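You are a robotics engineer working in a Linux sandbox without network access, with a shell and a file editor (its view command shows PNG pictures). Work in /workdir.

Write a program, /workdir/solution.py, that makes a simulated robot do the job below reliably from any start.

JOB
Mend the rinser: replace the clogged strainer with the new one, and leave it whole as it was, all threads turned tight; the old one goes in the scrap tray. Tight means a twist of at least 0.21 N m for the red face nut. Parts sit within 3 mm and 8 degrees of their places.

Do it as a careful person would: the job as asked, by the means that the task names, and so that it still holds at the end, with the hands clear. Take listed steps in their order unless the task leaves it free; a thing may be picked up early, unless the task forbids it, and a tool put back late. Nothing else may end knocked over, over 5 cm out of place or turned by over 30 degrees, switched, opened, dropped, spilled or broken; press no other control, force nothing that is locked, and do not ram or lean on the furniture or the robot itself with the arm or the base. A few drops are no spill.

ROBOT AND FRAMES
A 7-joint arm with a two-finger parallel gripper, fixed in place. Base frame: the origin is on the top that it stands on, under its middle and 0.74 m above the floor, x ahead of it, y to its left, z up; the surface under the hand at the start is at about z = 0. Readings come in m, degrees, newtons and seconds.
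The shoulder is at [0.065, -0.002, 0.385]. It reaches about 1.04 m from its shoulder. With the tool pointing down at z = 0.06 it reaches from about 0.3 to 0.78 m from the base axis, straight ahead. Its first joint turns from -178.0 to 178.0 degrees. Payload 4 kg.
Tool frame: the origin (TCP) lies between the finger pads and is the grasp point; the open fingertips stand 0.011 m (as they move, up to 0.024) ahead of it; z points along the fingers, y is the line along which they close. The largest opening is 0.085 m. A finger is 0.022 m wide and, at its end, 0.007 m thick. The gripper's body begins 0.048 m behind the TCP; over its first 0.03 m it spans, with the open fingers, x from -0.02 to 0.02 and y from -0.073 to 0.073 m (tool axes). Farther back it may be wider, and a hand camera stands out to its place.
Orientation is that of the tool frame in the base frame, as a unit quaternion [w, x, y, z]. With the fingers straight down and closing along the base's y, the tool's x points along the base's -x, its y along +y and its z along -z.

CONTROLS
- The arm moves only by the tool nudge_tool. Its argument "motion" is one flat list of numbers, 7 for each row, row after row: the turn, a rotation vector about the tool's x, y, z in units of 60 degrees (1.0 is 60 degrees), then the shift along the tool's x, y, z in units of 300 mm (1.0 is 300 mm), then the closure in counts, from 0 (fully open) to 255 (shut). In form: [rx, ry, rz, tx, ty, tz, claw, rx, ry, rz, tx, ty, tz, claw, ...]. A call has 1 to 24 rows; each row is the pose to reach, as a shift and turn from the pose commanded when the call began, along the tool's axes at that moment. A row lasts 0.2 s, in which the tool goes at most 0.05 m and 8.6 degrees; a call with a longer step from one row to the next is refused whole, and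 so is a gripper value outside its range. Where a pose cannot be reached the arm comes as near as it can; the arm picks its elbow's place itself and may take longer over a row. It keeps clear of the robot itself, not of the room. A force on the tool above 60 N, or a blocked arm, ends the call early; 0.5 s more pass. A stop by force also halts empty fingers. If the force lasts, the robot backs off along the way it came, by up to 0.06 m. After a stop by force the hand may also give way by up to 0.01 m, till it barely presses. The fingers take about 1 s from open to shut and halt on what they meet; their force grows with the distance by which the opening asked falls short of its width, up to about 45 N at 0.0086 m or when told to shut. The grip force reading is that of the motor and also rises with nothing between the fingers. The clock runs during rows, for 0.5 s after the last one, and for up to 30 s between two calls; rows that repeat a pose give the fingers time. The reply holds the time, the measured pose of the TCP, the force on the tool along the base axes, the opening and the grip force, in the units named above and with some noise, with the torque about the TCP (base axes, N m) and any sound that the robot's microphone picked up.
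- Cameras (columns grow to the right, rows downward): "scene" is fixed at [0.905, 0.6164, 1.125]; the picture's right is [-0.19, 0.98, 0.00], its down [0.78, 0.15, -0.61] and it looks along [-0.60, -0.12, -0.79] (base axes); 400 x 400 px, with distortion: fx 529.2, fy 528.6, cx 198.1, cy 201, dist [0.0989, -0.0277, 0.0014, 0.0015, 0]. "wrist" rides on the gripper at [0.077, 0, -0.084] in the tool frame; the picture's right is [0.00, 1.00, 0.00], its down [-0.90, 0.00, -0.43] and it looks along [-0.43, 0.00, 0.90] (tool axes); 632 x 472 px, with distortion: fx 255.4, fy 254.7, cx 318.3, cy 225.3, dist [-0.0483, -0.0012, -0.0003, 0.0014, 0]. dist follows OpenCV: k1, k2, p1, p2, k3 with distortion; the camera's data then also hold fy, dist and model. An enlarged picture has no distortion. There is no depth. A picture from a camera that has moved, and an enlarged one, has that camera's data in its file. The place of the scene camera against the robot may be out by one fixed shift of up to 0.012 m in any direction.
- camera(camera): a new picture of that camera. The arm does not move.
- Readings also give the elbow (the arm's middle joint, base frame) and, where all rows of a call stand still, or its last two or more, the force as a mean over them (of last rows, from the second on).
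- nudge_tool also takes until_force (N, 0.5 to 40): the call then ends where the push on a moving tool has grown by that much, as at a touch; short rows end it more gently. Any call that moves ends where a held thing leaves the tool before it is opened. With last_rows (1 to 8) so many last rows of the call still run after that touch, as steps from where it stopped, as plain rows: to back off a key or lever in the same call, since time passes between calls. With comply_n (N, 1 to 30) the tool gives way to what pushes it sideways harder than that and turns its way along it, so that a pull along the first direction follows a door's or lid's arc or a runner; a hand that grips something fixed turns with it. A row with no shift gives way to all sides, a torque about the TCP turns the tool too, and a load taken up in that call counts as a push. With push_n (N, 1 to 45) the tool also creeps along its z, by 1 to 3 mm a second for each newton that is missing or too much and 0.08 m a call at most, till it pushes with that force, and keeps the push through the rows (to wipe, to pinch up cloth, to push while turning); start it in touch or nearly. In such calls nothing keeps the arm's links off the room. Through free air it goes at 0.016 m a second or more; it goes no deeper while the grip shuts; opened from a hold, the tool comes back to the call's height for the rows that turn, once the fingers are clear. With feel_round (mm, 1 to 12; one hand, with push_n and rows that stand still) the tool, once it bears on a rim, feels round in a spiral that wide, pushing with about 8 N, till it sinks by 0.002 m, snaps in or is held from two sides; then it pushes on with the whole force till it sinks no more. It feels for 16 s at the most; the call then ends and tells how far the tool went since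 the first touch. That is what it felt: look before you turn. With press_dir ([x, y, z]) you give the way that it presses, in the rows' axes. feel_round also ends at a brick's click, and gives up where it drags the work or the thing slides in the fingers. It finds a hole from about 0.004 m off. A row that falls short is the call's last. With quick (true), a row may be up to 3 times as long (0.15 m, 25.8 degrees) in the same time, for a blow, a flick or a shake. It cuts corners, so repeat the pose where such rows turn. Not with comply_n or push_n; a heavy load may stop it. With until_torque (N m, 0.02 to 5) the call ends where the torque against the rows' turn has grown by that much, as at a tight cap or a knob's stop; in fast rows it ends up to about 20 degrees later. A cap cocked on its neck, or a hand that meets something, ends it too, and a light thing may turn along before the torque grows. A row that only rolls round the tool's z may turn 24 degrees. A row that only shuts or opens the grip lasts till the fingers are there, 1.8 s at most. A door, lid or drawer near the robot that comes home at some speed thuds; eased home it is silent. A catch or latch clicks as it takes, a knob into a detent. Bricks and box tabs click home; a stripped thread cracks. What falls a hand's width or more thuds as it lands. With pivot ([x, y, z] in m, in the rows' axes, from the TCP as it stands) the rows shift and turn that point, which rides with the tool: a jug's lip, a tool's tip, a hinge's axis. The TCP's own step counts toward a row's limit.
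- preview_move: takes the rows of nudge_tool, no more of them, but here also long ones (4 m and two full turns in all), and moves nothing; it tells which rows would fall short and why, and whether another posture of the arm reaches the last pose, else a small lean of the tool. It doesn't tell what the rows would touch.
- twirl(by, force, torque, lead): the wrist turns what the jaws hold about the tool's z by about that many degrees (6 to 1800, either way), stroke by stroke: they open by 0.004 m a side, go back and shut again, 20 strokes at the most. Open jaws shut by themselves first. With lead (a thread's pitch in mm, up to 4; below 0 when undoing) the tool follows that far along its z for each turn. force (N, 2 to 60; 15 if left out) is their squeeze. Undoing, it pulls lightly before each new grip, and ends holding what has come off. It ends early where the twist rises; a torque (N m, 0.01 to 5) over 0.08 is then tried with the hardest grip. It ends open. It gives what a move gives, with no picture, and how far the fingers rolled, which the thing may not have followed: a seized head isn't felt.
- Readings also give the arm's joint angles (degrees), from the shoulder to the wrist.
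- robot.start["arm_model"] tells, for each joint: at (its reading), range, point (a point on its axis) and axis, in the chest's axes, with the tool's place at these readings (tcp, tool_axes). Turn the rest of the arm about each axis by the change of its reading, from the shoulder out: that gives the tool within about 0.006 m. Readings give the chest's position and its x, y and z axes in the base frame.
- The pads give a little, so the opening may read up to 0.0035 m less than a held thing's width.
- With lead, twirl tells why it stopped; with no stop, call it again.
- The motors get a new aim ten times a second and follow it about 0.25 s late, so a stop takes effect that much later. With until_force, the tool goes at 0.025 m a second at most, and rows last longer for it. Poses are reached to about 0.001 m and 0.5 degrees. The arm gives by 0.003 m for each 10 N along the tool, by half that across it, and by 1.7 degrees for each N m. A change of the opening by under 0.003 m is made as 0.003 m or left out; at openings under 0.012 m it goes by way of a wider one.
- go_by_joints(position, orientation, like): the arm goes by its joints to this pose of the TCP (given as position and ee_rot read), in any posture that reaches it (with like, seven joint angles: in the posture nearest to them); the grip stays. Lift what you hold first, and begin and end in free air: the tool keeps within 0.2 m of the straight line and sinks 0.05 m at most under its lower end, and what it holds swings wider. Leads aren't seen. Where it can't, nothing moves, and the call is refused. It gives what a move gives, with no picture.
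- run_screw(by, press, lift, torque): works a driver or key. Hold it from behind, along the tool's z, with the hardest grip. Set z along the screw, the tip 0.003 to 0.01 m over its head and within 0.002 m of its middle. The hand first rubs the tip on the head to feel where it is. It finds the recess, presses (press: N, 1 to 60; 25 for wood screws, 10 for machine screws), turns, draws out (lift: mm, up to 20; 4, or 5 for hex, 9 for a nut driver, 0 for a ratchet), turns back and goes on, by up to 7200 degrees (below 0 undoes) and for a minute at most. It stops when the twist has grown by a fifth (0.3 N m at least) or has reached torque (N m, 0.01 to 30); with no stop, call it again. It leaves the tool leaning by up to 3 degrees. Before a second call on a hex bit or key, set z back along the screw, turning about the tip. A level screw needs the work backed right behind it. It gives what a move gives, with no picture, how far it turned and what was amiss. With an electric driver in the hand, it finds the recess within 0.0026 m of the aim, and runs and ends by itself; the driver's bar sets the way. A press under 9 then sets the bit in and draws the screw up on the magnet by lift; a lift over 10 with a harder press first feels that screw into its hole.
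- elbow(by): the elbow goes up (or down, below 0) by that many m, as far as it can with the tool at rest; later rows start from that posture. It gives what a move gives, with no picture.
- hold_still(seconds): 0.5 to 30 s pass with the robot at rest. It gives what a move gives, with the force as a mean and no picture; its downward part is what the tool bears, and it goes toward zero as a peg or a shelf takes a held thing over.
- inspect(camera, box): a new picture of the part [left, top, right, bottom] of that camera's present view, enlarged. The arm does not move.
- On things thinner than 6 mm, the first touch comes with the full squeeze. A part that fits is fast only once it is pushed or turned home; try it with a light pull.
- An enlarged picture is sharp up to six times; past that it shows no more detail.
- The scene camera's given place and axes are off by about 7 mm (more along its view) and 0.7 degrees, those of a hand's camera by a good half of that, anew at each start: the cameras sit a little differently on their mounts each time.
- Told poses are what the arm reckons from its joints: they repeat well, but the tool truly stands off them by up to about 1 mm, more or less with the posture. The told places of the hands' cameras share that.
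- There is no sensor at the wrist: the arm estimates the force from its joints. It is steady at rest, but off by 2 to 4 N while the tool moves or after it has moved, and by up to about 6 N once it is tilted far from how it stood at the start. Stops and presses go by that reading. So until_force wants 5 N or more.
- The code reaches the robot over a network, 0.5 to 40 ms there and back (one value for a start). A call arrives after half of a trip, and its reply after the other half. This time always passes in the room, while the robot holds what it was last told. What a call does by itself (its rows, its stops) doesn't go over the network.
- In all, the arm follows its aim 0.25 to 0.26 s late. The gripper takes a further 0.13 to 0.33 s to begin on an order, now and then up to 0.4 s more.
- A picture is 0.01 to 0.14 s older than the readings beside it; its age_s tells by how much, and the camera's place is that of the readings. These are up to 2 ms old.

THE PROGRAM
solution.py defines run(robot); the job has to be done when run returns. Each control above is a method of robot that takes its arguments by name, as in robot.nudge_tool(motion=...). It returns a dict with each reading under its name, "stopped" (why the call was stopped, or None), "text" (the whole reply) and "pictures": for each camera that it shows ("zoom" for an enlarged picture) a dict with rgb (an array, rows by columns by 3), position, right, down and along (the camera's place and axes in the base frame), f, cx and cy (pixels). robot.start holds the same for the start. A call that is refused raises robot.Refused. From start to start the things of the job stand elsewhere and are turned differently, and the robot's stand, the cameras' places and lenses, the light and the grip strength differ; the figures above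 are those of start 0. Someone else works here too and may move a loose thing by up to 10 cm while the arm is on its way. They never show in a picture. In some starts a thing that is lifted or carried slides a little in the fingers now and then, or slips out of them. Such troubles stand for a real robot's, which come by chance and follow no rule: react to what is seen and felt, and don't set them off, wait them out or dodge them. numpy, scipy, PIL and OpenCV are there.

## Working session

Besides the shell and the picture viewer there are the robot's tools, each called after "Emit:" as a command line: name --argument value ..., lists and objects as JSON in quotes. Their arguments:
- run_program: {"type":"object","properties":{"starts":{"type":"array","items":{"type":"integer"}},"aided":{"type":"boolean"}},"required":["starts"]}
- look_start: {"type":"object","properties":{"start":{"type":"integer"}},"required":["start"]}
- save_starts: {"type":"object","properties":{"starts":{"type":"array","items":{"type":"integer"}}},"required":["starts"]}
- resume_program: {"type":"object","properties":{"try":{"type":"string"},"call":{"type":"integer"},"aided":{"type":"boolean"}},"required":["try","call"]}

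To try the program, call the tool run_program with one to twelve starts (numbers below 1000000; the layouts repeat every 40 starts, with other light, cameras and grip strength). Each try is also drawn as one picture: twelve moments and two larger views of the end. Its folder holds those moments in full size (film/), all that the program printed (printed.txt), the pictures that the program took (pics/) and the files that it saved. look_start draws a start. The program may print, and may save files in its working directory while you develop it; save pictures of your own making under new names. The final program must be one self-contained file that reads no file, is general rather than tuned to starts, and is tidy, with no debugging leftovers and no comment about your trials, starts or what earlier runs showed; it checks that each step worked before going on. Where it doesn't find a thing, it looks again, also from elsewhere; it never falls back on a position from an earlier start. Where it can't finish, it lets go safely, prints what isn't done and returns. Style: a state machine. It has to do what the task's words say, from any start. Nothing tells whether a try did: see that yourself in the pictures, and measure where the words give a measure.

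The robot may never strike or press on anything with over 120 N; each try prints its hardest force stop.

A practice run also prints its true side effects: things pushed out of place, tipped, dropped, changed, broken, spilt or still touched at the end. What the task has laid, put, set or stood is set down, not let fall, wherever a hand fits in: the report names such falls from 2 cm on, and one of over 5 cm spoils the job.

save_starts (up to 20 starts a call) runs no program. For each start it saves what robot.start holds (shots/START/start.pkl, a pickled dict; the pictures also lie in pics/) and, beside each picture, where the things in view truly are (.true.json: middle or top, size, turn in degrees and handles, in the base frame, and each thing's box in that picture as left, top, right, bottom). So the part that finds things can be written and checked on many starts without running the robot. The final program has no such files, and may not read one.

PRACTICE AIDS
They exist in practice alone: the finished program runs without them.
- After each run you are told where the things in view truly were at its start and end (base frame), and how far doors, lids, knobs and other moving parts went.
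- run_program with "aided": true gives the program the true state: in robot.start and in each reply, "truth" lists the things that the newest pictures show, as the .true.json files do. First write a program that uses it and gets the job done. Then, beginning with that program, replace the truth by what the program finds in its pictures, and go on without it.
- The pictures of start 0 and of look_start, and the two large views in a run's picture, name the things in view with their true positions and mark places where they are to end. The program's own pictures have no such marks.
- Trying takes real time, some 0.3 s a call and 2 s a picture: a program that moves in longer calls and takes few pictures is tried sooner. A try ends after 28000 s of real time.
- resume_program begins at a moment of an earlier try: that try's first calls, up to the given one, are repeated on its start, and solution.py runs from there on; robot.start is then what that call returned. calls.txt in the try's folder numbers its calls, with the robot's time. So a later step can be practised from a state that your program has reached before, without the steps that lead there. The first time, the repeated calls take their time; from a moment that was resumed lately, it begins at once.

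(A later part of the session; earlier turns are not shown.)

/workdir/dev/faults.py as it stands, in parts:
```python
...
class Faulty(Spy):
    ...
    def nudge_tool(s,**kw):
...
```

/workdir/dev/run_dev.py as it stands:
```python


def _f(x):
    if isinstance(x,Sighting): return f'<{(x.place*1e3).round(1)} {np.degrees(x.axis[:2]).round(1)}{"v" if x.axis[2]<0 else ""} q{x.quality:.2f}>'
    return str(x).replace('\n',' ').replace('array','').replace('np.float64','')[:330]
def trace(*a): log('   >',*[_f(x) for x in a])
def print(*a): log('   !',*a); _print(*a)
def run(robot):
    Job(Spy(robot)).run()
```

View /tmp/proof.png

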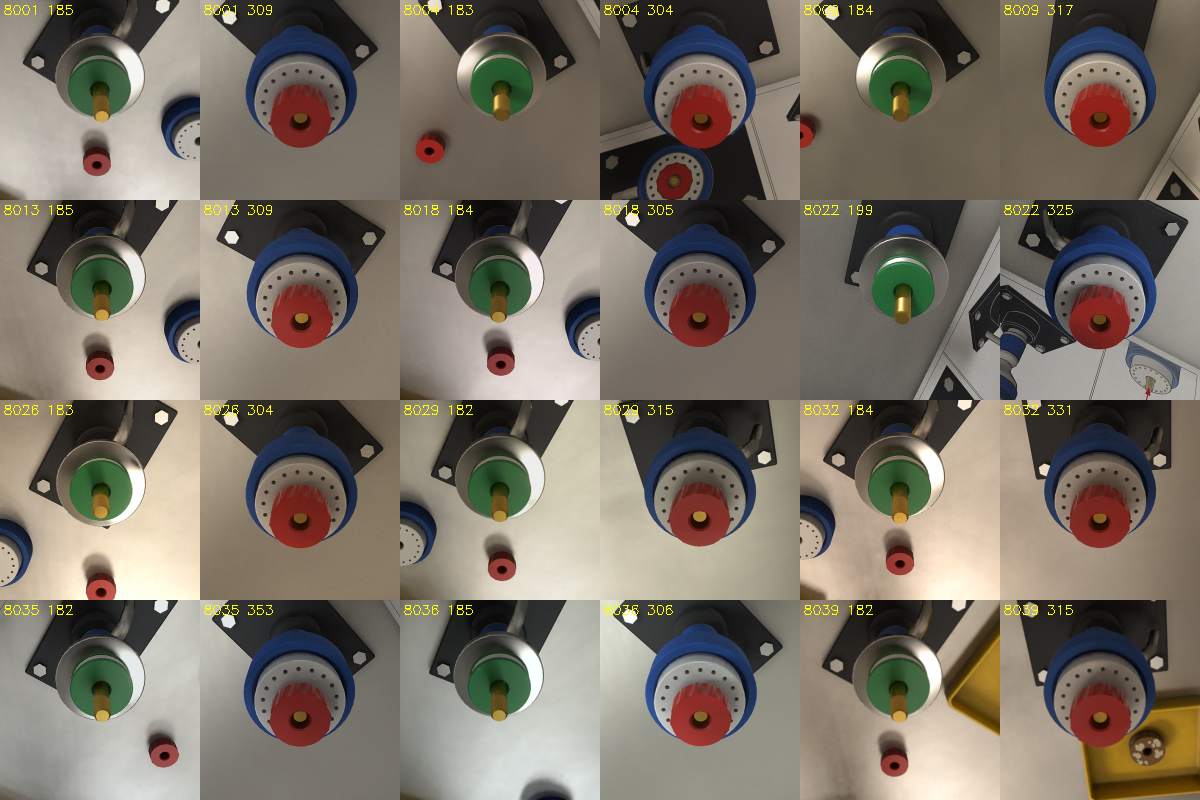

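```bash
cd /workdir && ls runs | tail -15; ls runs/046* | head -40; cat tools/proof.py
```

```text
045_start5094
045_start5117
045_start5119
046_start8001
046_start8004
046_start8009
046_start8013
046_start8018
046_start8022
046_start8026
046_start8029
046_start8032
046_start8035
046_start8036
046_start8039
runs/046_start8001:
calls.txt
film
film.png
pics
printed.txt
solution.py

runs/046_start8004:
calls.txt
film
film.png
pics
printed.txt
solution.py

runs/046_start8009:
calls.txt
film
film.png
pics
printed.txt
solution.py

runs/046_start8013:
calls.txt
film
film.png
pics
printed.txt
solution.py

runs/046_start8018:
calls.txt
film
film.png
pics
printed.txt
solution.py

# proof.py RUNPREFIX OUT : per run, the head after the new strainer went on, and at the last check
import sys,glob,json,cv2,numpy as np
tiles=[]
for d in sorted(glob.glob(f'/workdir/runs/{sys.argv[1]}*')):
    Z=sorted(glob.glob(d+'/pics/*_zoom.png'),key=lambda p:int(p.split('/')[-1].split('_')[0])); J=[json.load(open(z[:-3]+'json')) for z in Z]
    last=J[-1]; head=[z for z,j in zip(Z,J) if abs(j['f']/last['f']-1)<.12 and abs(j['position'][2]-last['position'][2])<.018]
    def green(z):
        i=cv2.imread(z).astype(float)[100:-100,180:-180]; return ((i[...,1]>1.3*i[...,2])&(i[...,1]>1.15*i[...,0])).mean()
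    g=sorted(head,key=green)
    for z in (g[-1] if g else head[0],Z[-1]):
        i=cv2.imread(z); h,w=i.shape[:2]; i=cv2.resize(i[:,(w-h)//2:(w+h)//2],(200,200),interpolation=cv2.INTER_AREA)
        cv2.putText(i,d.split('start')[-1]+' '+z.split('/')[-1][:3],(3,14),0,.45,(0,255,255),1); tiles.append(i)
while len(tiles)%6: tiles.append(np.zeros_like(tiles[0]))
cv2.imwrite(sys.argv[2],np.vstack([np.hstack(tiles[i:i+6]) for i in range(0,len(tiles),6)]))
```

```bash
cd /workdir && for s in 8001 8022 8032 8035; do echo == $s; cat runs/046_start$s/printed.txt | tail -8; wc -l runs/046_start$s/calls.txt; done; head -5 runs/046_start8035/calls.txt; echo; sed -n 235,360p runs/046_start8035/calls.txt | cut -c1-170
```

```text
== 8001
the rinser is mended
269 runs/046_start8001/calls.txt
== 8022
the rinser is mended
287 runs/046_start8022/calls.txt
== 8032
the rinser is mended
291 runs/046_start8032/calls.txt
== 8035
the rinser is mended
313 runs/046_start8035/calls.txt
1 0.1 s preview_move
2 2.8 s nudge_tool
3 2.8 s camera
4 2.9 s preview_move
5 4.6 s nudge_tool

235 373.8 s nudge_tool
236 378.8 s nudge_tool
237 380.4 s nudge_tool
238 384.5 s nudge_tool
239 385.2 s nudge_tool
240 386.5 s nudge_tool
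241 390.7 s nudge_tool
242 392.6 s nudge_tool
243 396.8 s nudge_tool
244 397.4 s nudge_tool
245 398.8 s nudge_tool
246 403.0 s nudge_tool
247 404.1 s nudge_tool
248 408.3 s nudge_tool
249 409.0 s nudge_tool
250 410.3 s nudge_tool
251 411.4 s nudge_tool
252 412.5 s nudge_tool
253 413.4 s nudge_tool
254 414.1 s nudge_tool
255 415.4 s nudge_tool
256 416.3 s nudge_tool
257 417.2 s nudge_tool
258 418.6 s nudge_tool
259 419.8 s nudge_tool
260 420.5 s nudge_tool
261 421.2 s nudge_tool
262 422.5 s nudge_tool
263 423.4 s nudge_tool
264 424.5 s nudge_tool
265 425.2 s nudge_tool
266 425.9 s nudge_tool
267 427.2 s nudge_tool
268 428.1 s nudge_tool
269 429.0 s nudge_tool
270 430.1 s nudge_tool
271 431.0 s nudge_tool
272 431.7 s nudge_tool
273 432.4 s nudge_tool
274 433.7 s nudge_tool
275 434.6 s nudge_tool
276 435.7 s nudge_tool
277 436.4 s nudge_tool
278 437.1 s nudge_tool
279 438.4 s nudge_tool
280 439.3 s nudge_tool
281 440.2 s nudge_tool
282 441.6 s nudge_tool
283 442.7 s nudge_tool
284 443.4 s nudge_tool
285 444.1 s nudge_tool
286 445.4 s nudge_tool
287 446.4 s nudge_tool
288 447.4 s nudge_tool
289 448.2 s nudge_tool
290 448.9 s nudge_tool
291 450.3 s nudge_tool
292 451.2 s nudge_tool
293 452.1 s nudge_tool
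294 453.4 s nudge_tool
295 454.5 s nudge_tool
296 455.4 s nudge_tool
297 456.1 s nudge_tool
298 457.4 s nudge_tool
299 458.4 s nudge_tool
300 459.4 s nudge_tool
301 460.2 s nudge_tool
302 460.9 s nudge_tool
303 462.2 s nudge_tool
304 463.1 s nudge_tool
305 464.0 s nudge_tool
306 464.9 s nudge_tool
307 466.0 s nudge_tool
308 466.9 s nudge_tool
309 468.4 s nudge_tool
310 468.4 s inspect
311 468.6 s preview_move
312 472.3 s nudge_tool
313 472.4 s camera
```

```bash
cd /workdir && grep -n "^def \|^class \|    def " solution.py | sed -n 1,200p
```

```text
23:class Sighting:
30:    def tilt(self):
34:    def on_its_side(self):
39:class Part:
50:    def middle(self, seen):
53:    def depth(self, axis):
57:    def floor(self, seen):
61:    def silhouette(self, seen, count=48):
64:    def lying(self, floor, axis=UP):
84:def unit(v):
88:def turn(vector):
93:def heading(angle):
97:def at_height(place, z):
101:def circles(place, axis, outline, count=48):
116:def disc(width):
120:class Camera:
123:    def __init__(self, picture):
132:    def placed(self, position, axes):
137:    def corrected(self, error):
141:    def pixels(self, points):
153:    def rays(self, pixels):
157:    def on_level(self, pixels, z):
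162:    def shows(self, pixels, border=0):
166:class View(Camera):
169:    def __init__(self, picture, cast=None):
180:    def busy(self):
186:    def sample(self, image, pixels):
191:    def mask(self, colour):
197:    def blobs(self, colour, least, gap=0):
204:    def hull(self, pixels):
210:    def stencil(self, points):
214:def overlap(seen, expected, window):
218:def spot_rinser(view, near=None):
234:def spot_face(view, level):
255:def spot_parts(view, part, level=0.0):
274:class Outline:
277:    def __init__(self, view, part, guess, reach):
295:    def find_steps(self, starts, normals, reach):
316:    def misfit(self, sighting):
322:class Holes:
326:    def __init__(self, view, part, guess, reach):
337:    def misfit(self, sighting):
347:def measure(views, part, guess, slack, tilt=0.01, reach=0.008, axes=np.eye(3)):
353:    def sightings(change):
357:    def misfits(change):
360:    def costs(change):
372:def wrong_end_up(views, part, seen):
374:    def shows_rim(view):
387:def attitude(views, part, floor, doubt):
389:    def merit(seen):
392:    def leaning(slope):
403:def calibrate(views, stem):
405:    def costs(change):
437:def azimuth(place):
441:def radius(place):
445:def wrapped(angle):
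449:def tips_ahead(opening):
455:class Pose:
461:    def of(place, spin, lean=(0.0, 0.0, 0.0)):
466:    def lean(self):
472:    def spin(self):
476:    def shifted(self, shift):
479:    def at(self, z):
482:    def above(self, height):
485:    def to_base(self, points):
488:    def to_tool(self, points):
491:    def in_reach(self):
503:def sweep(start, end, step=0.035, angle=8.0, start_spin=None):
505:    def polar(pose, spin):
520:class Arm:
523:    def __init__(self, robot):
533:    def read(self, reply):
542:    def spin(self):
546:    def rows(self, poses):
556:    def can_follow(self, poses):
564:    def follow(self, poses, rest=0, **options):
577:    def move(self, pose, step=0.035, rest=0, **options):
580:    def roll(self, angle, advance=0.0, rate=15.0, pivot=None, **options):
588:    def take_up_slack(self, point=np.zeros(3)):
593:    def by_joints(self, pose, swivel=0.0):
604:    def raise_elbow(self):
608:    def set_opening(self, opening):
612:    def grip(self, opening=0.0):
616:    def wait(self, seconds=0.5):
619:    def camera(self, name, pose=None):
627:    def look(self, name="wrist"):
631:    def zoom(self, place, extent, name="wrist"):
645:def feature_cloud(views):
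666:class Leaflet:
674:    def find(cls, views, rinser):
693:    def distance(self, points):
699:    def from_wall(self, points):
705:def hand_points(opening):
707:    def slab(xs, half_width, z):
720:def is_bare(view, place, extent):
727:class Tray:
733:    def spot(cls, view):
741:    def outside(self, points):
745:    def distance(self, points):
749:class Room:
753:    def __init__(self):
760:    def from_stem(self, points):
763:    def gaps(self, points, leave_out=()):
777:    def hides(self, view, place):
794:class Setback(Exception):
798:class Lost(Setback):
802:def tool_axes(place, spin, lean):
808:def grip_pose(part, seen, spin, lean=0.0):
822:def spins_for(seen):
830:class Hand:
833:    def __init__(self, arm, room):
841:    def in_base(self, hold):
844:    def in_tool(self, seen):
847:    def pose_for(self, floor, spin, lean=None):
852:    def check_grip(self):
857:    def follow(self, poses, **options):
864:    def move(self, pose, step=0.035, **options):
867:    def feel_to(self, pose, force, near=0.0, step=0.005):
878:    def rise(self):
882:    def route(self, goal):
894:    def best_first(self, options, opening, leave_out=(), least=-1.0):
908:    def approach(self, options):
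930:    def go_over(self, pose):
933:    def zoom(self, part, guess, reach=0.008):
936:    def open_for(self, part):
940:    def close_on(self, part, seen, lean=0.0):
950:    def check_hold(self):
964:    def covers(self, view, place, extent):
969:    def let_go(self):
973:    def leave_here(self):
978:    def lower(self, floor, spin, lean=None):
989:    def set_down(self, floor, spin, lean=None):
996:    def quarter_turn(self, part):
1011:class State(Enum):
1031:class Step:
1055:class Job:
1058:    def __init__(self, robot):
1071:    def part(self):
1074:    def run(self):
1091:    def after_setback(self, state):
1100:    def next_step(self):
1109:    def on_stem(self, height):
1112:    def was_tried(self, place):
1115:    def lookout(self, place, spin, back=0.0, height=0.25):
1120:    def views_around(self, place):
1133:    def note_tray(self, view):
1140:    def note_part(self, part, views, near=None):
1150:    def find_rinser(self):
1165:    def survey(self):
1188:    def look_at_head(self):
1197:    def is_seated(self, view, part, within):
1202:    def inspect(self):
1217:    def search(self):
1230:    def examine(self):
1250:    def grip_on_stem(self, part, height, spin):
1267:    def nut_is_fast(self):
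1274:    def unscrew(self):
1285:    def lift(self):
1295:    def lift_off(self):
1300:    def grips_for(self, part, seen):
1302:        def failures(grip):
1310:    def still_lies(self, part):
1320:    def pick_up(self):
1345:    def bare_spots(self):
1356:    def park(self):
1375:    def turn_over(self):
1383:    def old_is_in_tray(self):
1388:    def discard(self):
1404:    def go_beside_tip(self, spins, rest):
1416:    def find_tip(self):
1421:    def line_up(self, mouth, spin):
1431:    def put_on(self):
1459:    def turn_down(self, **options):
1467:    def prove_tight(self):
1478:    def screw_on(self):
1495:    def check(self):
1512:    def give_up(self):
1524:def run(robot):
```

```bash
cd /workdir && sed -n 1005,1112p solution.py; sed -n 1262,1295p solution.py; sed -n 1455,1525p solution.py; sed -n 225,269p runs/046_start8001/calls.txt | tr '\n' ';'
```

```text
        self.follow([self.pose_for(floor + 0.012 * UP, spin, step) for step in (leans[0], *leans)])
        self.lower(floor, spin, leans[-1])


# ---------------------------------------------------------------- the job

class State(Enum):
    FIND_RINSER = auto()
    SURVEY = auto()
    UNSCREW = auto()
    LIFT_OFF = auto()
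    PARK = auto()
    TURN_OVER = auto()
    DISCARD = auto()
    SEARCH = auto()
    EXAMINE = auto()
    PICK_UP = auto()
    PUT_ON = auto()
    INSPECT = auto()
    SCREW_ON = auto()
    CHECK = auto()
    GIVE_UP = auto()
    DONE = auto()


@dataclass(frozen=True)
class Step:
    """One part's way: the state that it begins with, and the state that gets the part to its place."""
    part: Part
    take: State
    place: State
    words: str


OPEN_UP = (Step(NUT, State.UNSCREW, State.PARK, "take the face nut off"),
           Step(RING, State.LIFT_OFF, State.PARK, "take off the bumper ring with the spray face on it"))
SWAP = (Step(OLD, State.LIFT_OFF, State.DISCARD, "put the clogged strainer in the scrap tray"),
        Step(NEW, State.PICK_UP, State.PUT_ON, "fit the new strainer"))
CLOSE_UP = (Step(RING, State.PICK_UP, State.PUT_ON, "fit the bumper ring"),
            Step(FACE, State.INSPECT, State.PUT_ON, "fit the spray face"),
            Step(NUT, State.PICK_UP, State.PUT_ON, "screw the face nut on tight"))
STROKE = 240            # of the wrist, between two grips on the nut
THREAD = 0.0078         # how far the nut travels on the stem
TIGHT = 0.3             # N m; the least twist that counts, with a margin for the reading
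STATION = 0.55          # things farther than this from the rinser belong to other work
HEAD_LEVEL = 0.09       # a part that lies higher than this is on the rinser's head
MOST_VISITS = 14        # to one state within one step
MOST_KNOCKS = 1


class Job:
    """The state machine. Each state is a method that returns the next state."""

    def __init__(self, robot):
        self.arm = Arm(robot)
        self.room = Room()
        self.hand = Hand(self.arm, self.room)
        self.troubles = (Setback, robot.Refused, ValueError, cv2.error)     # the last two come from useless pictures
        self.steps = [*OPEN_UP, *SWAP, *CLOSE_UP]
        self.visits = Counter()
        self.tried = []     # places that were of no use in this step
        self.failed_grips = []
        self.nut_height = NUT.seat
        self.redone = False

    @property
    def part(self):
        return self.steps[0].part

    def run(self):
        state = State.FIND_RINSER
        while state is not State.DONE:
            self.visits[state] += 1
            if self.visits[state] > MOST_VISITS or self.hand.knocks > MOST_KNOCKS:
                state = State.GIVE_UP
            try:
                state = getattr(self, state.name.lower())()
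            except Lost as trouble:
                print(f"{trouble}; looking for it")
                self.tried.clear()
                self.failed_grips.clear()
                state = State.INSPECT
            except self.troubles as trouble:
                print(f"{state.name.lower()}: {trouble}")
                state = self.after_setback(state)

    def after_setback(self, state):
        """Try once more. After that, put a held part down to take it afresh, or look anew for a loose one."""
        once_more = self.visits[state] % 2
        if self.hand.part and state not in (State.UNSCREW, State.SCREW_ON):
            return state if once_more and state in (State.PUT_ON, State.DISCARD) else State.PARK
        if state is State.PICK_UP and not once_more:
            return State.INSPECT
        return State.PICK_UP if state in (State.PARK, State.TURN_OVER, State.DISCARD, State.PUT_ON) else state

    def next_step(self):
        self.steps.pop(0)
        self.visits.clear()
        self.tried.clear()
        self.failed_grips.clear()
        return self.steps[0].take if self.steps else State.CHECK

    # ------------------------------------------------------------ looking

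    def on_stem(self, height):
        return at_height(self.room.rinser, height)

    def was_tried(self, place):
            arm.roll(arm.spin - spin, arm.aim.place[2] - pose.place[2])
        arm.take_up_slack()
        hand.move(pose)
        hand.close_on(part, seen)

    def nut_is_fast(self):
        """Try the held nut with a light pull; a free nut stays lifted."""
        if self.hand.feel_to(self.arm.aim.above(0.012), 7, step=0.002) < 0.004:
            return False
        self.arm.move(self.arm.aim.above(-0.0015))
        return True

    def unscrew(self):
        for _ in range(16):
            self.grip_on_stem(NUT, self.nut_height, -STROKE / 2)
            self.arm.roll(-STROKE, -PITCH * STROKE / 360)
            self.hand.check_grip()
            self.nut_height = min(self.nut_height + PITCH * (STROKE / 2 + self.arm.spin) / 360, NUT.seat + THREAD)
            if self.nut_height == NUT.seat + THREAD and not self.nut_is_fast():
                self.hand.rise()
                return self.steps[0].place
        raise Setback("the nut doesn't come off")

    def lift(self):
        """Raise the part that was just taken, gently as long as it may be on the stem."""
        hand, part = self.hand, self.part
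        floor = part.floor(hand.in_base(hand.hold))
        rest = STEM.seat + 0.006 - floor[2]
        if 0 < rest < 0.06 and hand.feel_to(self.arm.aim.above(rest), 15) > 0.002:
            hand.let_go()
            raise Setback(f"the {part.name} sticks on the stem")
        hand.rise()

    def lift_off(self):
            return State.SCREW_ON
        hand.let_go()
        return State.INSPECT

    def turn_down(self, **options):
        """One stroke of the wrist that follows the thread down. False if a rising twist stopped it."""
        start = self.arm.spin
        angle = start + STROKE / 2
        done = self.arm.roll(angle, min(PITCH * angle / 360, self.nut_height - NUT.seat), **options)
        self.nut_height = max(self.nut_height - PITCH * (start - self.arm.spin) / 360, NUT.seat)
        return done

    def prove_tight(self):
        """Turn the nut on slowly and let go; tell whether two readings showed the twist that is asked for."""
        arm = self.arm
        self.grip_on_stem(NUT, self.nut_height, STROKE / 2)
        idle, twists = arm.twist, []
        while len(twists) < 14 and sum(twist > idle + 1.5 * TIGHT for twist in twists) < 2:
            arm.roll(5, rate=2.5)
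            twists.append(arm.twist)
        self.hand.let_go()
        return sorted(twists)[-2] - arm.twist > TIGHT

    def screw_on(self):
        """Start the nut on its thread, make sure that it has caught, and turn it down until it is tight."""
        hand = self.hand
        if hand.part:
            self.turn_down(rate=8, pivot=hand.in_base(hand.hold).place, until_torque=0.5)
        for stroke in range(16):
            self.grip_on_stem(NUT, self.nut_height, STROKE / 2)
            if not self.turn_down(until_torque=0.4) or self.nut_height == NUT.seat:
                if self.prove_tight():
                    return self.next_step()
            elif stroke == 0 and not self.nut_is_fast():
                hand.rise()
                return State.PUT_ON
        raise Setback("the nut doesn't get tight")

    # ------------------------------------------------------------ ending

    def check(self):
        """See that the rinser is whole and the old strainer in the tray; put right once what isn't."""
        view = self.look_at_head()
        if not (self.is_seated(view, NUT, 0.002) and self.is_seated(view, FACE, 0.002)):
            self.steps += [*OPEN_UP, *CLOSE_UP]
        if self.room.tray:
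            self.hand.go_over(self.lookout(self.room.tray.place, 0, 0.03, 0.28))
        if not self.old_is_in_tray():
            self.steps.append(replace(SWAP[0], take=State.SEARCH))
        if not self.steps:
            print("the rinser is mended")
            return State.DONE
        if self.redone:
            return State.GIVE_UP
        self.redone = True
        return self.steps[0].take

    def give_up(self):
        """Put down what is held, draw the hand clear and tell what is left to do."""
        print("not done: " + ("; ".join(step.words for step in self.steps) or "the last check"))
        for action in (self.lift, self.park, self.hand.leave_here):
            if self.hand.part:
                with suppress(*self.troubles):
                    action()
        with suppress(*self.troubles):
            self.hand.rise()
        return State.DONE


def run(robot):
    Job(robot).run()
225 365.5 s nudge_tool;226 369.7 s nudge_tool;227 370.5 s nudge_tool;228 371.8 s nudge_tool;229 380.3 s nudge_tool;230 381.4 s nudge_tool;231 385.8 s nudge_tool;232 386.6 s nudge_tool;233 387.9 s nudge_tool;234 392.1 s nudge_tool;235 393.9 s nudge_tool;236 398.2 s nudge_tool;237 399.0 s nudge_tool;238 400.5 s nudge_tool;239 404.8 s nudge_tool;240 406.8 s nudge_tool;241 411.1 s nudge_tool;242 411.9 s nudge_tool;243 413.2 s nudge_tool;244 420.4 s nudge_tool;245 421.5 s nudge_tool;246 425.8 s nudge_tool;247 426.5 s nudge_tool;248 427.8 s nudge_tool;249 432.1 s nudge_tool;250 434.1 s nudge_tool;251 438.4 s nudge_tool;252 439.1 s nudge_tool;253 440.3 s nudge_tool;254 441.3 s nudge_tool;255 442.4 s nudge_tool;256 443.5 s nudge_tool;257 444.2 s nudge_tool;258 445.6 s nudge_tool;259 446.5 s nudge_tool;260 447.4 s nudge_tool;261 448.4 s nudge_tool;262 449.3 s nudge_tool;263 450.4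 s nudge_tool;264 451.4 s nudge_tool;265 452.9 s nudge_tool;266 453.0 s inspect;267 453.2 s preview_move;268 456.5 s nudge_tool;269 456.5 s camera;
```

```bash
cd /workdir; ls dev tools src; cat build.sh final.sh; sed -n 518,642p solution.py; sed -n 934,977p solution.py; sed -n 1248,1266p solution.py
```

```text
dev:
base0.py
exp1.py
exp_looks.py
faults.py
faults2.py
faults3.py
run_dev.py
spy.py

src:
a_head.py
b_view.py
c_fit.py
d_arm.py
e_room.py
f_hand.py
g_job.py

tools:
cal3036.py
calall.py
calstress.py
col.py
exam.py
extremes.py
geo.py
holds.py
lib.py
lint.py
mont.py
moves.py
pic.py
proof.py
ringhold.py
shape.py
show.sh
sum.py
survey.py
t1.py
t2.py
t3.py
t3b.py
t4.py
t5.py
t6.py
t7.py
t_col.py
t_rim.py
tr.sh
#!/bin/bash
# build.sh [extra dev files]
cd /workdir; cat src/[a-y]_*.py dev/spy.py dev/run_dev.py "$@" > solution.py; python3 -m pyflakes solution.py 2>/dev/null | grep -v redefinition | head; python3 -m py_compile solution.py
#!/bin/bash
# final.sh : clean build without traces
cd /workdir; { cat src/[a-y]_*.py | grep -v '^ *trace(' ; printf '\n\ndef run(robot):\n    Job(robot).run()\n'; } > solution.py
python3 tools/lint.py; python3 -m py_compile solution.py; awk 'length>120{print FILENAME": "FNR" too long"}' solution.py; grep -n 'trace\|truth\|Spy\|open(' solution.py; wc -l solution.py


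class Arm:
    """The robot's arm, hand and cameras. It keeps both the commanded pose (aim) and the measured one."""

    def __init__(self, robot):
        self.robot = robot
        self.read(robot.start)
        self.aim = self.pose
        self.claw = 0.0
        self.first_views = {name: View(picture) for name, picture in robot.start["pictures"].items()}
        self.errors = {name: np.zeros(6) for name in self.first_views}
        wrist = self.first_views["wrist"]
        self.mount = Pose(self.pose.to_tool(wrist.position), self.pose.axes.T @ wrist.axes)

    def read(self, reply):
        w, x, y, z = reply["ee_rot"]
        self.pose = Pose(np.array(reply["position"], float), Rotation.from_quat([x, y, z, w]).as_matrix())
        self.twist = -np.dot(reply["ft_torque"], self.pose.axes[:, 2])
        self.opening = reply["opening"]
        self.joints = reply["joint angles"]
        self.stopped = reply["stopped"]

    @property
    def spin(self):
        """The commanded spin, unwrapped to the side on which the last joint stands."""
        return self.joints[6] + wrapped(self.aim.spin - self.joints[6])

    def rows(self, poses):
        motion, before = [], np.zeros(3)
        for pose in poses:
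            vector = Rotation.from_matrix(self.aim.axes.T @ pose.axes).as_rotvec(degrees=True)
            if np.linalg.norm(vector - before) > 180:
                vector = vector - 360 * unit(vector)
            before = vector
            motion += [*(vector / 60), *(self.aim.to_tool(pose.place) / 0.3), self.claw]
        return [float(value) for value in motion]

    def can_follow(self, poses):
        picks = np.unique(np.linspace(0, len(poses) - 1, MOST_ROWS).round().astype(int))
        try:
            reply = self.robot.preview_move(motion=self.rows([poses[i] for i in picks]))
        except self.robot.Refused:
            return False
        return "fall short" not in reply["text"]

    def follow(self, poses, rest=0, **options):
        """Run through the poses and rest some rows at the last. False if the arm was stopped or fell short."""
        poses = list(poses) + [poses[-1]] * rest
        for first in range(0, len(poses), MOST_ROWS):
            batch = poses[first:first + MOST_ROWS]
            reply = self.robot.nudge_tool(motion=self.rows(batch), **options)
            self.read(reply)
            if self.stopped or "out of reach" in reply["text"]:
                self.aim = self.pose
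                return False
            self.aim = self.pose if "push_n" in options else batch[-1]
        return True

    def move(self, pose, step=0.035, rest=0, **options):
        return self.follow(sweep(self.aim, pose, step, start_spin=self.spin), rest, **options)

    def roll(self, angle, advance=0.0, rate=15.0, pivot=None, **options):
        """Turn about the upright through the TCP or a pivot (above 0 does a thread up) and advance downward."""
        pivot = self.aim.place if pivot is None else pivot
        count = max(int(np.ceil(abs(angle) / rate)), 1)
        turns = [(share, turn(-share * angle * UP)) for share in np.arange(1, count + 1) / count]
        return self.follow([Pose(pivot + by @ (self.aim.place - pivot) - share * advance * UP, by @ self.aim.axes)
                            for share, by in turns], **options)

    def take_up_slack(self, point=np.zeros(3)):
        """Let the next move make up for how far a point of the tool is off its aim, less what is chance friction."""
        off = self.pose.to_base(point) - self.aim.to_base(point)
        self.aim = self.aim.shifted(off - np.clip(0.6 * off, -0.0005, 0.0005))

    def by_joints(self, pose, swivel=0.0):
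        x, y, z, w = Rotation.from_matrix(pose.axes).as_quat()
        like = [azimuth(pose.place) + swivel / 2, 45, swivel, 70, -swivel, 65, pose.spin]
        try:
            reply = self.robot.go_by_joints(position=pose.place.tolist(), orientation=[w, x, y, z], like=like)
        except self.robot.Refused:
            return False
        self.read(reply)
        self.aim = self.pose if self.stopped else pose
        return not self.stopped

    def raise_elbow(self):
        self.read(self.robot.elbow(by=0.3))
        self.aim = self.pose

    def set_opening(self, opening):
        """Choose the opening that the coming rows ask for."""
        self.claw = float(np.clip(255 * (1 - opening / FULL_OPENING), 0, 255))

    def grip(self, opening=0.0):
        self.set_opening(opening)
        self.follow([self.aim])

    def wait(self, seconds=0.5):
        self.read(self.robot.hold_still(seconds=seconds))

    def camera(self, name, pose=None):
        """Where a camera is, or would be with the tool at a pose."""
        camera = self.first_views[name]
        if name == "wrist":
            pose = pose or self.pose
            camera = camera.placed(pose.to_base(self.mount.place), pose.axes @ self.mount.axes)
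        return camera.corrected(self.errors[name])

    def look(self, name="wrist"):
        picture = self.robot.camera(camera=name)["pictures"][name]
        return View(picture, self.first_views[name].cast).corrected(self.errors[name])

    def zoom(self, place, extent, name="wrist"):
        """An enlarged picture that shows all within extent of a place."""
        camera = self.camera(name)
        corners = camera.pixels(place + extent * np.vstack([camera.axes.T[:2], -camera.axes.T[:2]]))
        share = np.clip((np.ptp(corners, axis=0) / camera.size).max(), 1 / 6, 1.0)
        half = share * camera.size / 2
        middle = np.clip((corners.min(axis=0) + corners.max(axis=0)) / 2, half, camera.size - half)
        box = np.round(np.r_[middle - half, middle + half]).astype(int).tolist()
        picture = self.robot.inspect(camera=name, box=box)["pictures"]["zoom"]
        return View(picture, self.first_views[name].cast).corrected(self.errors[name])


        return self.arm.zoom(part.middle(guess), 0.65 * part.width + reach)

    def open_for(self, part):
        self.part = None
        self.arm.set_opening(part.width + 0.018)

    def close_on(self, part, seen, lean=0.0):
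        """Shut the fingers and check that the part is between them."""
        self.arm.grip()
        if not (0.65 if part is RING else 0.85) * part.width < self.arm.opening < part.width + 0.003:
            self.arm.grip(part.width + 0.018)
            raise Setback(f"the fingers didn't meet the {part.name}")
        hold = self.in_tool(seen)
        self.part, self.hold, self.lean = part, Sighting(hold.place * [1, 0, 1], unit(hold.axis * [1, 0, 1])), lean
        self.room.loose.pop(part, None)

    def check_hold(self):
        """See whether the part has slid in the fingers. The soft ring is told by the face that rides on it."""
        held = self.in_base(self.hold)
        view = self.zoom(self.part, held)
        mark, ride, play = (FACE, RIDE * held.axis, 0.002) if self.part is RING else (self.part, 0.0, 0.0007)
        for drop in (0, 0.007):
            seen = measure([view], mark, Sighting(held.place + ride - drop * UP, held.axis),
                           np.array([0.002, play, 0.004]), axes=self.arm.pose.axes)
            if seen.quality > 0.55:
                self.hold = self.in_tool(Sighting(seen.place - ride, held.axis))
                break
        self.arm.wait()
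        self.check_grip()

    def covers(self, view, place, extent):
        """Whether the held part or the fingers may hide some of the table within extent of a place."""
        rim = view.pixels(circles(place, UP, ((extent, 0.0),)))
        return rim[:, 1].max() > view.pixels(self.part.silhouette(self.in_base(self.hold)))[:, 1].min() - 5

    def let_go(self):
        part, self.part = self.part, None
        self.arm.grip(part.width + GAP)

    def leave_here(self):
        """Lower the held part onto whatever is under it, and let go of it."""
        self.feel_to(self.arm.aim.at(0), 6)
        self.let_go()

    # ------------------------------------------------------------ taking parts

    def grip_on_stem(self, part, height, spin):
        """Come down on a part that sits on the stem, or go round it, and take hold of it."""
        arm, hand = self.arm, self.hand
        seen = Sighting(self.on_stem(height), UP)
        pose = grip_pose(part, seen, spin)
        hand.open_for(part)
        if np.linalg.norm(arm.aim.place - pose.place) > 0.01:
            hand.go_over(pose)
            if hand.feel_to(pose, 10, near=0.001) > 0.002:
                raise Setback(f"something is in the way over the {part.name}")
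        else:
            arm.grip(part.width + 0.01)
            arm.roll(arm.spin - spin, arm.aim.place[2] - pose.place[2])
        arm.take_up_slack()
        hand.move(pose)
        hand.close_on(part, seen)
```

```bash
cd /workdir && python3 - <<'E'
import glob
for d in sorted(glob.glob('runs/046_*')):
    L=[l.split() for l in open(d+'/calls.txt')]
    t=[float(l[1]) for l in L]; dt=[b-a for a,b in zip([0]+t,t)]
    last=max(i for i,l in enumerate(L) if l[3]=='inspect')
    k=max(i for i in range(last) if dt[i]>3)
    print(d,len(L),k+1,last+1,' '.join(f'{x:.1f}' for x in dt[k:last]))
E
```

```text
runs/046_start8001 269 251 266 4.3 0.7 1.2 1.0 1.1 1.1 0.7 1.4 0.9 0.9 1.0 0.9 1.1 1.0 1.5
runs/046_start8004 266 249 263 3.9 0.7 1.3 1.2 1.1 0.9 0.7 1.3 0.9 0.9 1.0 1.1 0.9 1.5
runs/046_start8009 277 249 274 3.9 0.7 1.3 1.1 1.2 0.9 0.7 1.6 0.9 0.9 1.0 0.9 0.9 1.0 0.9 1.0 0.9 0.9 0.9 1.1 1.0 0.9 1.1 1.0 1.5
runs/046_start8013 271 251 268 4.1 0.7 1.5 1.6 1.1 1.3 0.7 1.3 1.1 0.9 0.9 0.9 0.9 0.9 1.1 0.9 1.5
runs/046_start8018 267 250 264 4.0 0.8 1.3 1.1 1.4 1.0 0.7 1.4 0.9 0.9 0.9 1.1 1.0 1.5
runs/046_start8022 287 268 283 4.2 0.7 1.3 1.1 1.3 0.9 0.7 1.3 0.9 0.9 0.9 0.9 1.3 0.9 1.5
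runs/046_start8026 265 248 262 4.3 0.7 1.3 2.1 1.1 1.5 1.2 1.3 0.9 0.9 0.9 1.3 1.1 1.5
runs/046_start8029 276 248 273 4.0 0.7 1.3 1.3 1.1 1.1 0.7 1.3 0.9 0.9 0.9 0.9 0.9 0.9 0.9 0.9 1.0 0.9 0.9 0.9 1.0 0.9 1.3 0.9 1.5
runs/046_start8032 291 249 288 4.1 0.7 1.4 1.0 1.6 0.9 0.7 1.4 0.9 1.0 0.9 0.9 1.4 0.9 1.0 0.9 1.3 1.3 1.2 1.1 0.7 1.2 0.9 1.0 0.9 0.9 1.0 0.9 1.0 0.9 1.0 0.9 0.9 1.0 0.9 1.1 1.1 1.0 1.5
runs/046_start8035 313 248 310 4.2 0.7 1.3 1.1 1.1 0.9 0.7 1.3 0.9 0.9 1.4 1.2 0.7 0.7 1.3 0.9 1.1 0.7 0.7 1.3 0.9 0.9 1.1 0.9 0.7 0.7 1.3 0.9 1.1 0.7 0.7 1.3 0.9 0.9 1.4 1.1 0.7 0.7 1.3 1.0 1.0 0.8 0.7 1.4 0.9 0.9 1.3 1.1 0.9 0.7 1.3 1.0 1.0 0.8 0.7 1.3 0.9 0.9 0.9 1.1 0.9 1.5
runs/046_start8036 268 252 265 4.1 0.7 1.3 1.3 1.1 1.1 0.7 1.3 0.9 0.9 1.3 0.9 1.5
runs/046_start8039 276 248 273 4.0 0.7 1.5 1.0 1.1 0.7 0.8 1.3 0.9 1.0 0.9 0.9 0.9 1.0 0.9 0.9 1.0 0.9 0.9 0.9 1.0 0.9 1.1 1.0 1.5
```

```bash
cd /workdir && cat > dev/probe.py <<'E'
import numpy as np
from scipy.spatial.transform import Rotation as R
def run(robot):
    def twist(r):
        w,x,y,z=r['ee_rot']; return -np.dot(r['ft_torque'],R.from_quat([x,y,z,w]).as_matrix()[:,2])
    print('start', round(twist(robot.start),3), robot.start['opening'], robot.start['position'])
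    r=robot.nudge_tool(motion=[0,0,0,0,0,0,255])
    r=robot.hold_still(seconds=1); print('gripped',round(twist(r),3), r['opening'], r['grasp_force'], r['joint angles'][6])
    out=[]
    for i in range(50):
        r=robot.nudge_tool(motion=[0,0,-1.0/60,0,0,0,255]*3); out.append((r['joint angles'][6],round(float(twist(r)),2)))
    print(out)
E
cp dev/probe.py solution.py; cp /tmp/final_v2.py dev/final_v2.py
```

```text
(no output)
```

Emit:
resume_program --try "046_start8035" --call 308 --aided true

```text
start 8035: the program ran to its end; ended at 525 s after 52 calls; force stops 0; side effects: none; picture: runs/047_start8035/film.png
truly, at the start (base frame, m): new strainer middle [0.129, 0.501, 0.007], turned 154.0 degrees; blue bumper ring middle [0.219, 0.629, 0.116], turned 45.0 degrees; white spray face middle [0.219, 0.629, 0.129], turned 45.0 degrees; red face nut middle [0.219, 0.629, 0.144], turned 45.0 degrees; scrap tray top [0.028, 0.424, 0.004], turned 45.0 degrees; scrap tray middle [0.028, 0.424, 0.013], turned 45.0 degrees
truly, at the end (base frame, m): blue bumper ring middle [0.219, 0.63, 0.115], turned 44.0 degrees; white spray face middle [0.219, 0.63, 0.129], turned 44.0 degrees; red face nut middle [0.219, 0.629, 0.144], turned -5.0 degrees; clogged strainer middle [0.03, 0.423, 0.011], turned 78.0 degrees; scrap tray top [0.028, 0.424, 0.004], turned 45.0 degrees; leaflet middle [0.166, 0.808, 0.133], turned 40.0 degrees; scrap tray middle [0.028, 0.424, 0.013], turned 45.0 degrees
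start -0.039 0.0423 [0.2188, 0.6288, 0.2002]
gripped -0.119 0.0 29.3 98.5
[(99.3, -0.06), (100.1, 0.04), (101.1, -0.09), (101.9, -0.12), (102.9, -0.07), (103.8, -0.08), (104.5, -0.08), (105.4, 0.01), (106.3, 0.14), (107.2, -0.13), (108.1, 0.01), (109.0, -0.07), (109.9, 0.1), (110.7, -0.07), (111.6, 0.02), (112.5, -0.01), (113.4, -0.01), (114.3, 0.2), (115.5, 0.04), (116.3, 0.01), (117.2, -0.03), (118.1, 0.11), (119.0, 0.07), (119.9, 0.05), (120.8, -0.02), (121.7, -0.03), (122.7, 0.06), (123.5, 0.06), (124.5, -0.01), (125.4, 0.03), (126.3, 0.03), (127.2, 0.04), (128.1, 0.04), (129.0, 0.05), (129.9, -0.03), (130.8, 0.04), (131.8, 0.08), (132.7, -0.03), (133.6, -0.17), (134.5, 0.02), (135.4, -0.18), (136.3, -0.13), (137.2, -0.1), (138.1, -0.0), (139.1, 0.09), (139.8, -0.03), (140.8, 0.16), (141.7, 0.09), (142.6, 0.11), (143.5, -0.04)]
```

Emit:
resume_program --try "046_start8035" --call 307 --aided true

```text
start 8035: the program ran to its end; ended at 524 s after 52 calls; force stops 0; side effects: valve thumb nut is still touched; picture: runs/048_start8035/film.png
truly, at the start (base frame, m): new strainer middle [0.129, 0.501, 0.007], turned 154.0 degrees; blue bumper ring middle [0.219, 0.629, 0.116], turned 45.0 degrees; white spray face middle [0.219, 0.629, 0.129], turned 45.0 degrees; red face nut middle [0.219, 0.629, 0.144], turned 45.0 degrees; scrap tray top [0.028, 0.424, 0.004], turned 45.0 degrees; scrap tray middle [0.028, 0.424, 0.013], turned 45.0 degrees
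truly, at the end (base frame, m): blue bumper ring middle [0.219, 0.63, 0.116], turned 44.0 degrees; white spray face middle [0.219, 0.63, 0.129], turned 44.0 degrees; red face nut middle [0.219, 0.629, 0.144], turned 33.0 degrees; clogged strainer middle [0.03, 0.423, 0.011], turned 78.0 degrees; scrap tray top [0.028, 0.424, 0.004], turned 45.0 degrees; leaflet middle [0.166, 0.808, 0.133], turned 40.0 degrees; scrap tray middle [0.028, 0.424, 0.013], turned 45.0 degrees
start 0.061 0.0423 [0.2187, 0.6288, 0.1634]
gripped 0.181 0.0275 36.7 98.3
[(98.6, -0.04), (99.4, -0.15), (100.5, -0.06), (101.4, 0.03), (102.2, 0.08), (103.3, -0.22), (104.1, -0.32), (104.8, -0.12), (105.6, -0.3), (106.5, -0.37), (107.5, -0.17), (108.1, -0.27), (108.9, -0.24), (109.8, -0.21), (110.7, -0.33), (111.7, -0.19), (112.6, -0.19), (113.5, -0.24), (114.4, -0.18), (115.4, -0.36), (116.1, -0.19), (117.1, -0.28), (118.1, -0.34), (119.1, -0.15), (119.8, -0.37), (120.9, -0.3), (121.5, -0.19), (122.6, -0.25), (123.8, -0.13), (124.5, -0.19), (125.5, -0.07), (126.3, -0.17), (127.4, -0.18), (128.1, -0.12), (129.3, -0.23), (130.2, 0.01), (131.0, -0.23), (131.9, -0.07), (132.8, 0.0), (133.7, -0.07), (134.5, 0.12), (135.7, -0.1), (136.6, -0.11), (137.5, -0.1), (138.4, 0.03), (139.3, -0.23), (140.2, 0.2), (141.1, 0.11), (142.0, -0.06), (142.9, 0.02)]
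```

Emit:
resume_program --try "046_start8032" --call 285 --aided true

```text
start 8032: the program ran to its end; ended at 524 s after 52 calls; force stops 0; side effects: valve thumb nut is still touched; picture: runs/049_start8032/film.png
truly, at the start (base frame, m): new strainer middle [0.617, 0.205, 0.007], turned -176.0 degrees; blue bumper ring middle [0.55, 0.34, 0.116], turned 0.0 degrees; white spray face middle [0.55, 0.34, 0.129], turned 0.0 degrees; red face nut middle [0.55, 0.34, 0.144], turned 0.0 degrees; scrap tray top [0.27, 0.33, 0.004], turned 0.0 degrees; scrap tray middle [0.27, 0.33, 0.013], turned 0.0 degrees
truly, at the end (base frame, m): blue bumper ring middle [0.55, 0.34, 0.116], turned 1.0 degrees; white spray face middle [0.55, 0.34, 0.129], turned 1.0 degrees; red face nut middle [0.55, 0.34, 0.144], turned -35.0 degrees; clogged strainer middle [0.271, 0.33, 0.011], turned 23.0 degrees; scrap tray top [0.27, 0.33, 0.004], turned 0.0 degrees; leaflet middle [0.635, 0.542, 0.133], turned -8.0 degrees; scrap tray middle [0.27, 0.33, 0.013], turned 0.0 degrees
start 0.068 0.0416 [0.5501, 0.3391, 0.1644]
gripped 0.07 0.0282 37.3 45.0
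[(45.4, -0.36), (46.1, -0.22), (46.8, -0.3), (47.9, -0.3), (48.7, 0.05), (49.5, 0.03), (50.3, -0.09), (51.2, -0.22), (52.1, 0.1), (52.9, -0.15), (53.7, -0.11), (54.5, 0.03), (55.3, -0.17), (56.1, -0.09), (56.9, -0.23), (57.8, -0.23), (58.7, -0.33), (59.5, -0.41), (60.7, -0.4), (61.3, -0.28), (62.1, -0.39), (63.1, -0.21), (63.9, -0.32), (64.9, -0.51), (65.5, -0.15), (66.5, -0.09), (67.4, -0.26), (68.1, -0.4), (69.1, -0.09), (69.8, -0.36), (71.0, -0.38), (71.6, -0.23), (72.9, 0.08), (73.0, -0.24), (74.1, -0.16), (75.0, -0.32), (75.7, -0.15), (76.8, -0.13), (77.5, -0.23), (78.3, -0.03), (79.4, -0.05), (80.1, -0.04), (80.8, -0.14), (81.8, -0.2), (82.7, -0.07), (83.5, 0.04), (84.4, -0.13), (85.2, -0.02), (86.1, -0.11), (87.0, 0.0)]
```

Emit:
resume_program --try "046_start8036" --call 262 --aided true

```text
start 8036: the program ran to its end; ended at 488 s after 52 calls; force stops 0; side effects: valve thumb nut is still touched; picture: runs/050_start8036/film.png
truly, at the start (base frame, m): new strainer middle [0.54, 0.158, 0.007], turned -39.0 degrees; blue bumper ring middle [0.6, 0.24, 0.116], turned 0.0 degrees; white spray face middle [0.6, 0.24, 0.129], turned 0.0 degrees; red face nut middle [0.6, 0.24, 0.144], turned 0.0 degrees; scrap tray top [0.32, 0.23, 0.004], turned 0.0 degrees
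truly, at the end (base frame, m): blue bumper ring middle [0.601, 0.239, 0.116], turned 15.0 degrees; white spray face middle [0.6, 0.239, 0.13], turned 14.0 degrees; red face nut middle [0.6, 0.24, 0.144], turned -103.0 degrees; clogged strainer middle [0.319, 0.229, 0.011], turned 33.0 degrees; scrap tray top [0.32, 0.23, 0.004], turned 0.0 degrees; leaflet middle [0.681, 0.414, 0.133], turned -2.0 degrees; scrap tray middle [0.32, 0.23, 0.013], turned 0.0 degrees
start 0.03 0.0422 [0.6, 0.2405, 0.1637]
gripped 0.13 0.0277 37.8 95.7
[(96.1, 0.06), (96.8, -0.04), (97.8, 0.03), (98.6, -0.03), (99.4, -0.07), (100.0, -0.1), (101.3, -0.1), (101.9, -0.12), (102.8, -0.32), (103.4, -0.32), (104.2, -0.18), (105.0, -0.25), (106.2, -0.33), (107.1, -0.25), (108.0, -0.18), (108.7, -0.32), (109.8, -0.46), (110.5, -0.32), (111.5, -0.31), (112.4, -0.39), (113.2, -0.39), (114.0, -0.25), (115.1, -0.31), (115.7, -0.2), (116.8, -0.2), (117.5, -0.32), (118.5, -0.34), (119.4, -0.07), (120.2, -0.22), (121.4, 0.0), (122.1, -0.2), (122.9, -0.14), (123.9, -0.17), (124.8, -0.1), (125.6, 0.03), (126.5, 0.02), (127.5, -0.07), (128.4, 0.06), (129.2, 0.0), (130.1, -0.04), (131.0, 0.06), (131.7, -0.04), (132.6, 0.1), (133.5, -0.03), (134.4, 0.04), (135.3, 0.05), (136.2, 0.1), (137.0, 0.04), (137.8, -0.03), (138.7, 0.04)]
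```

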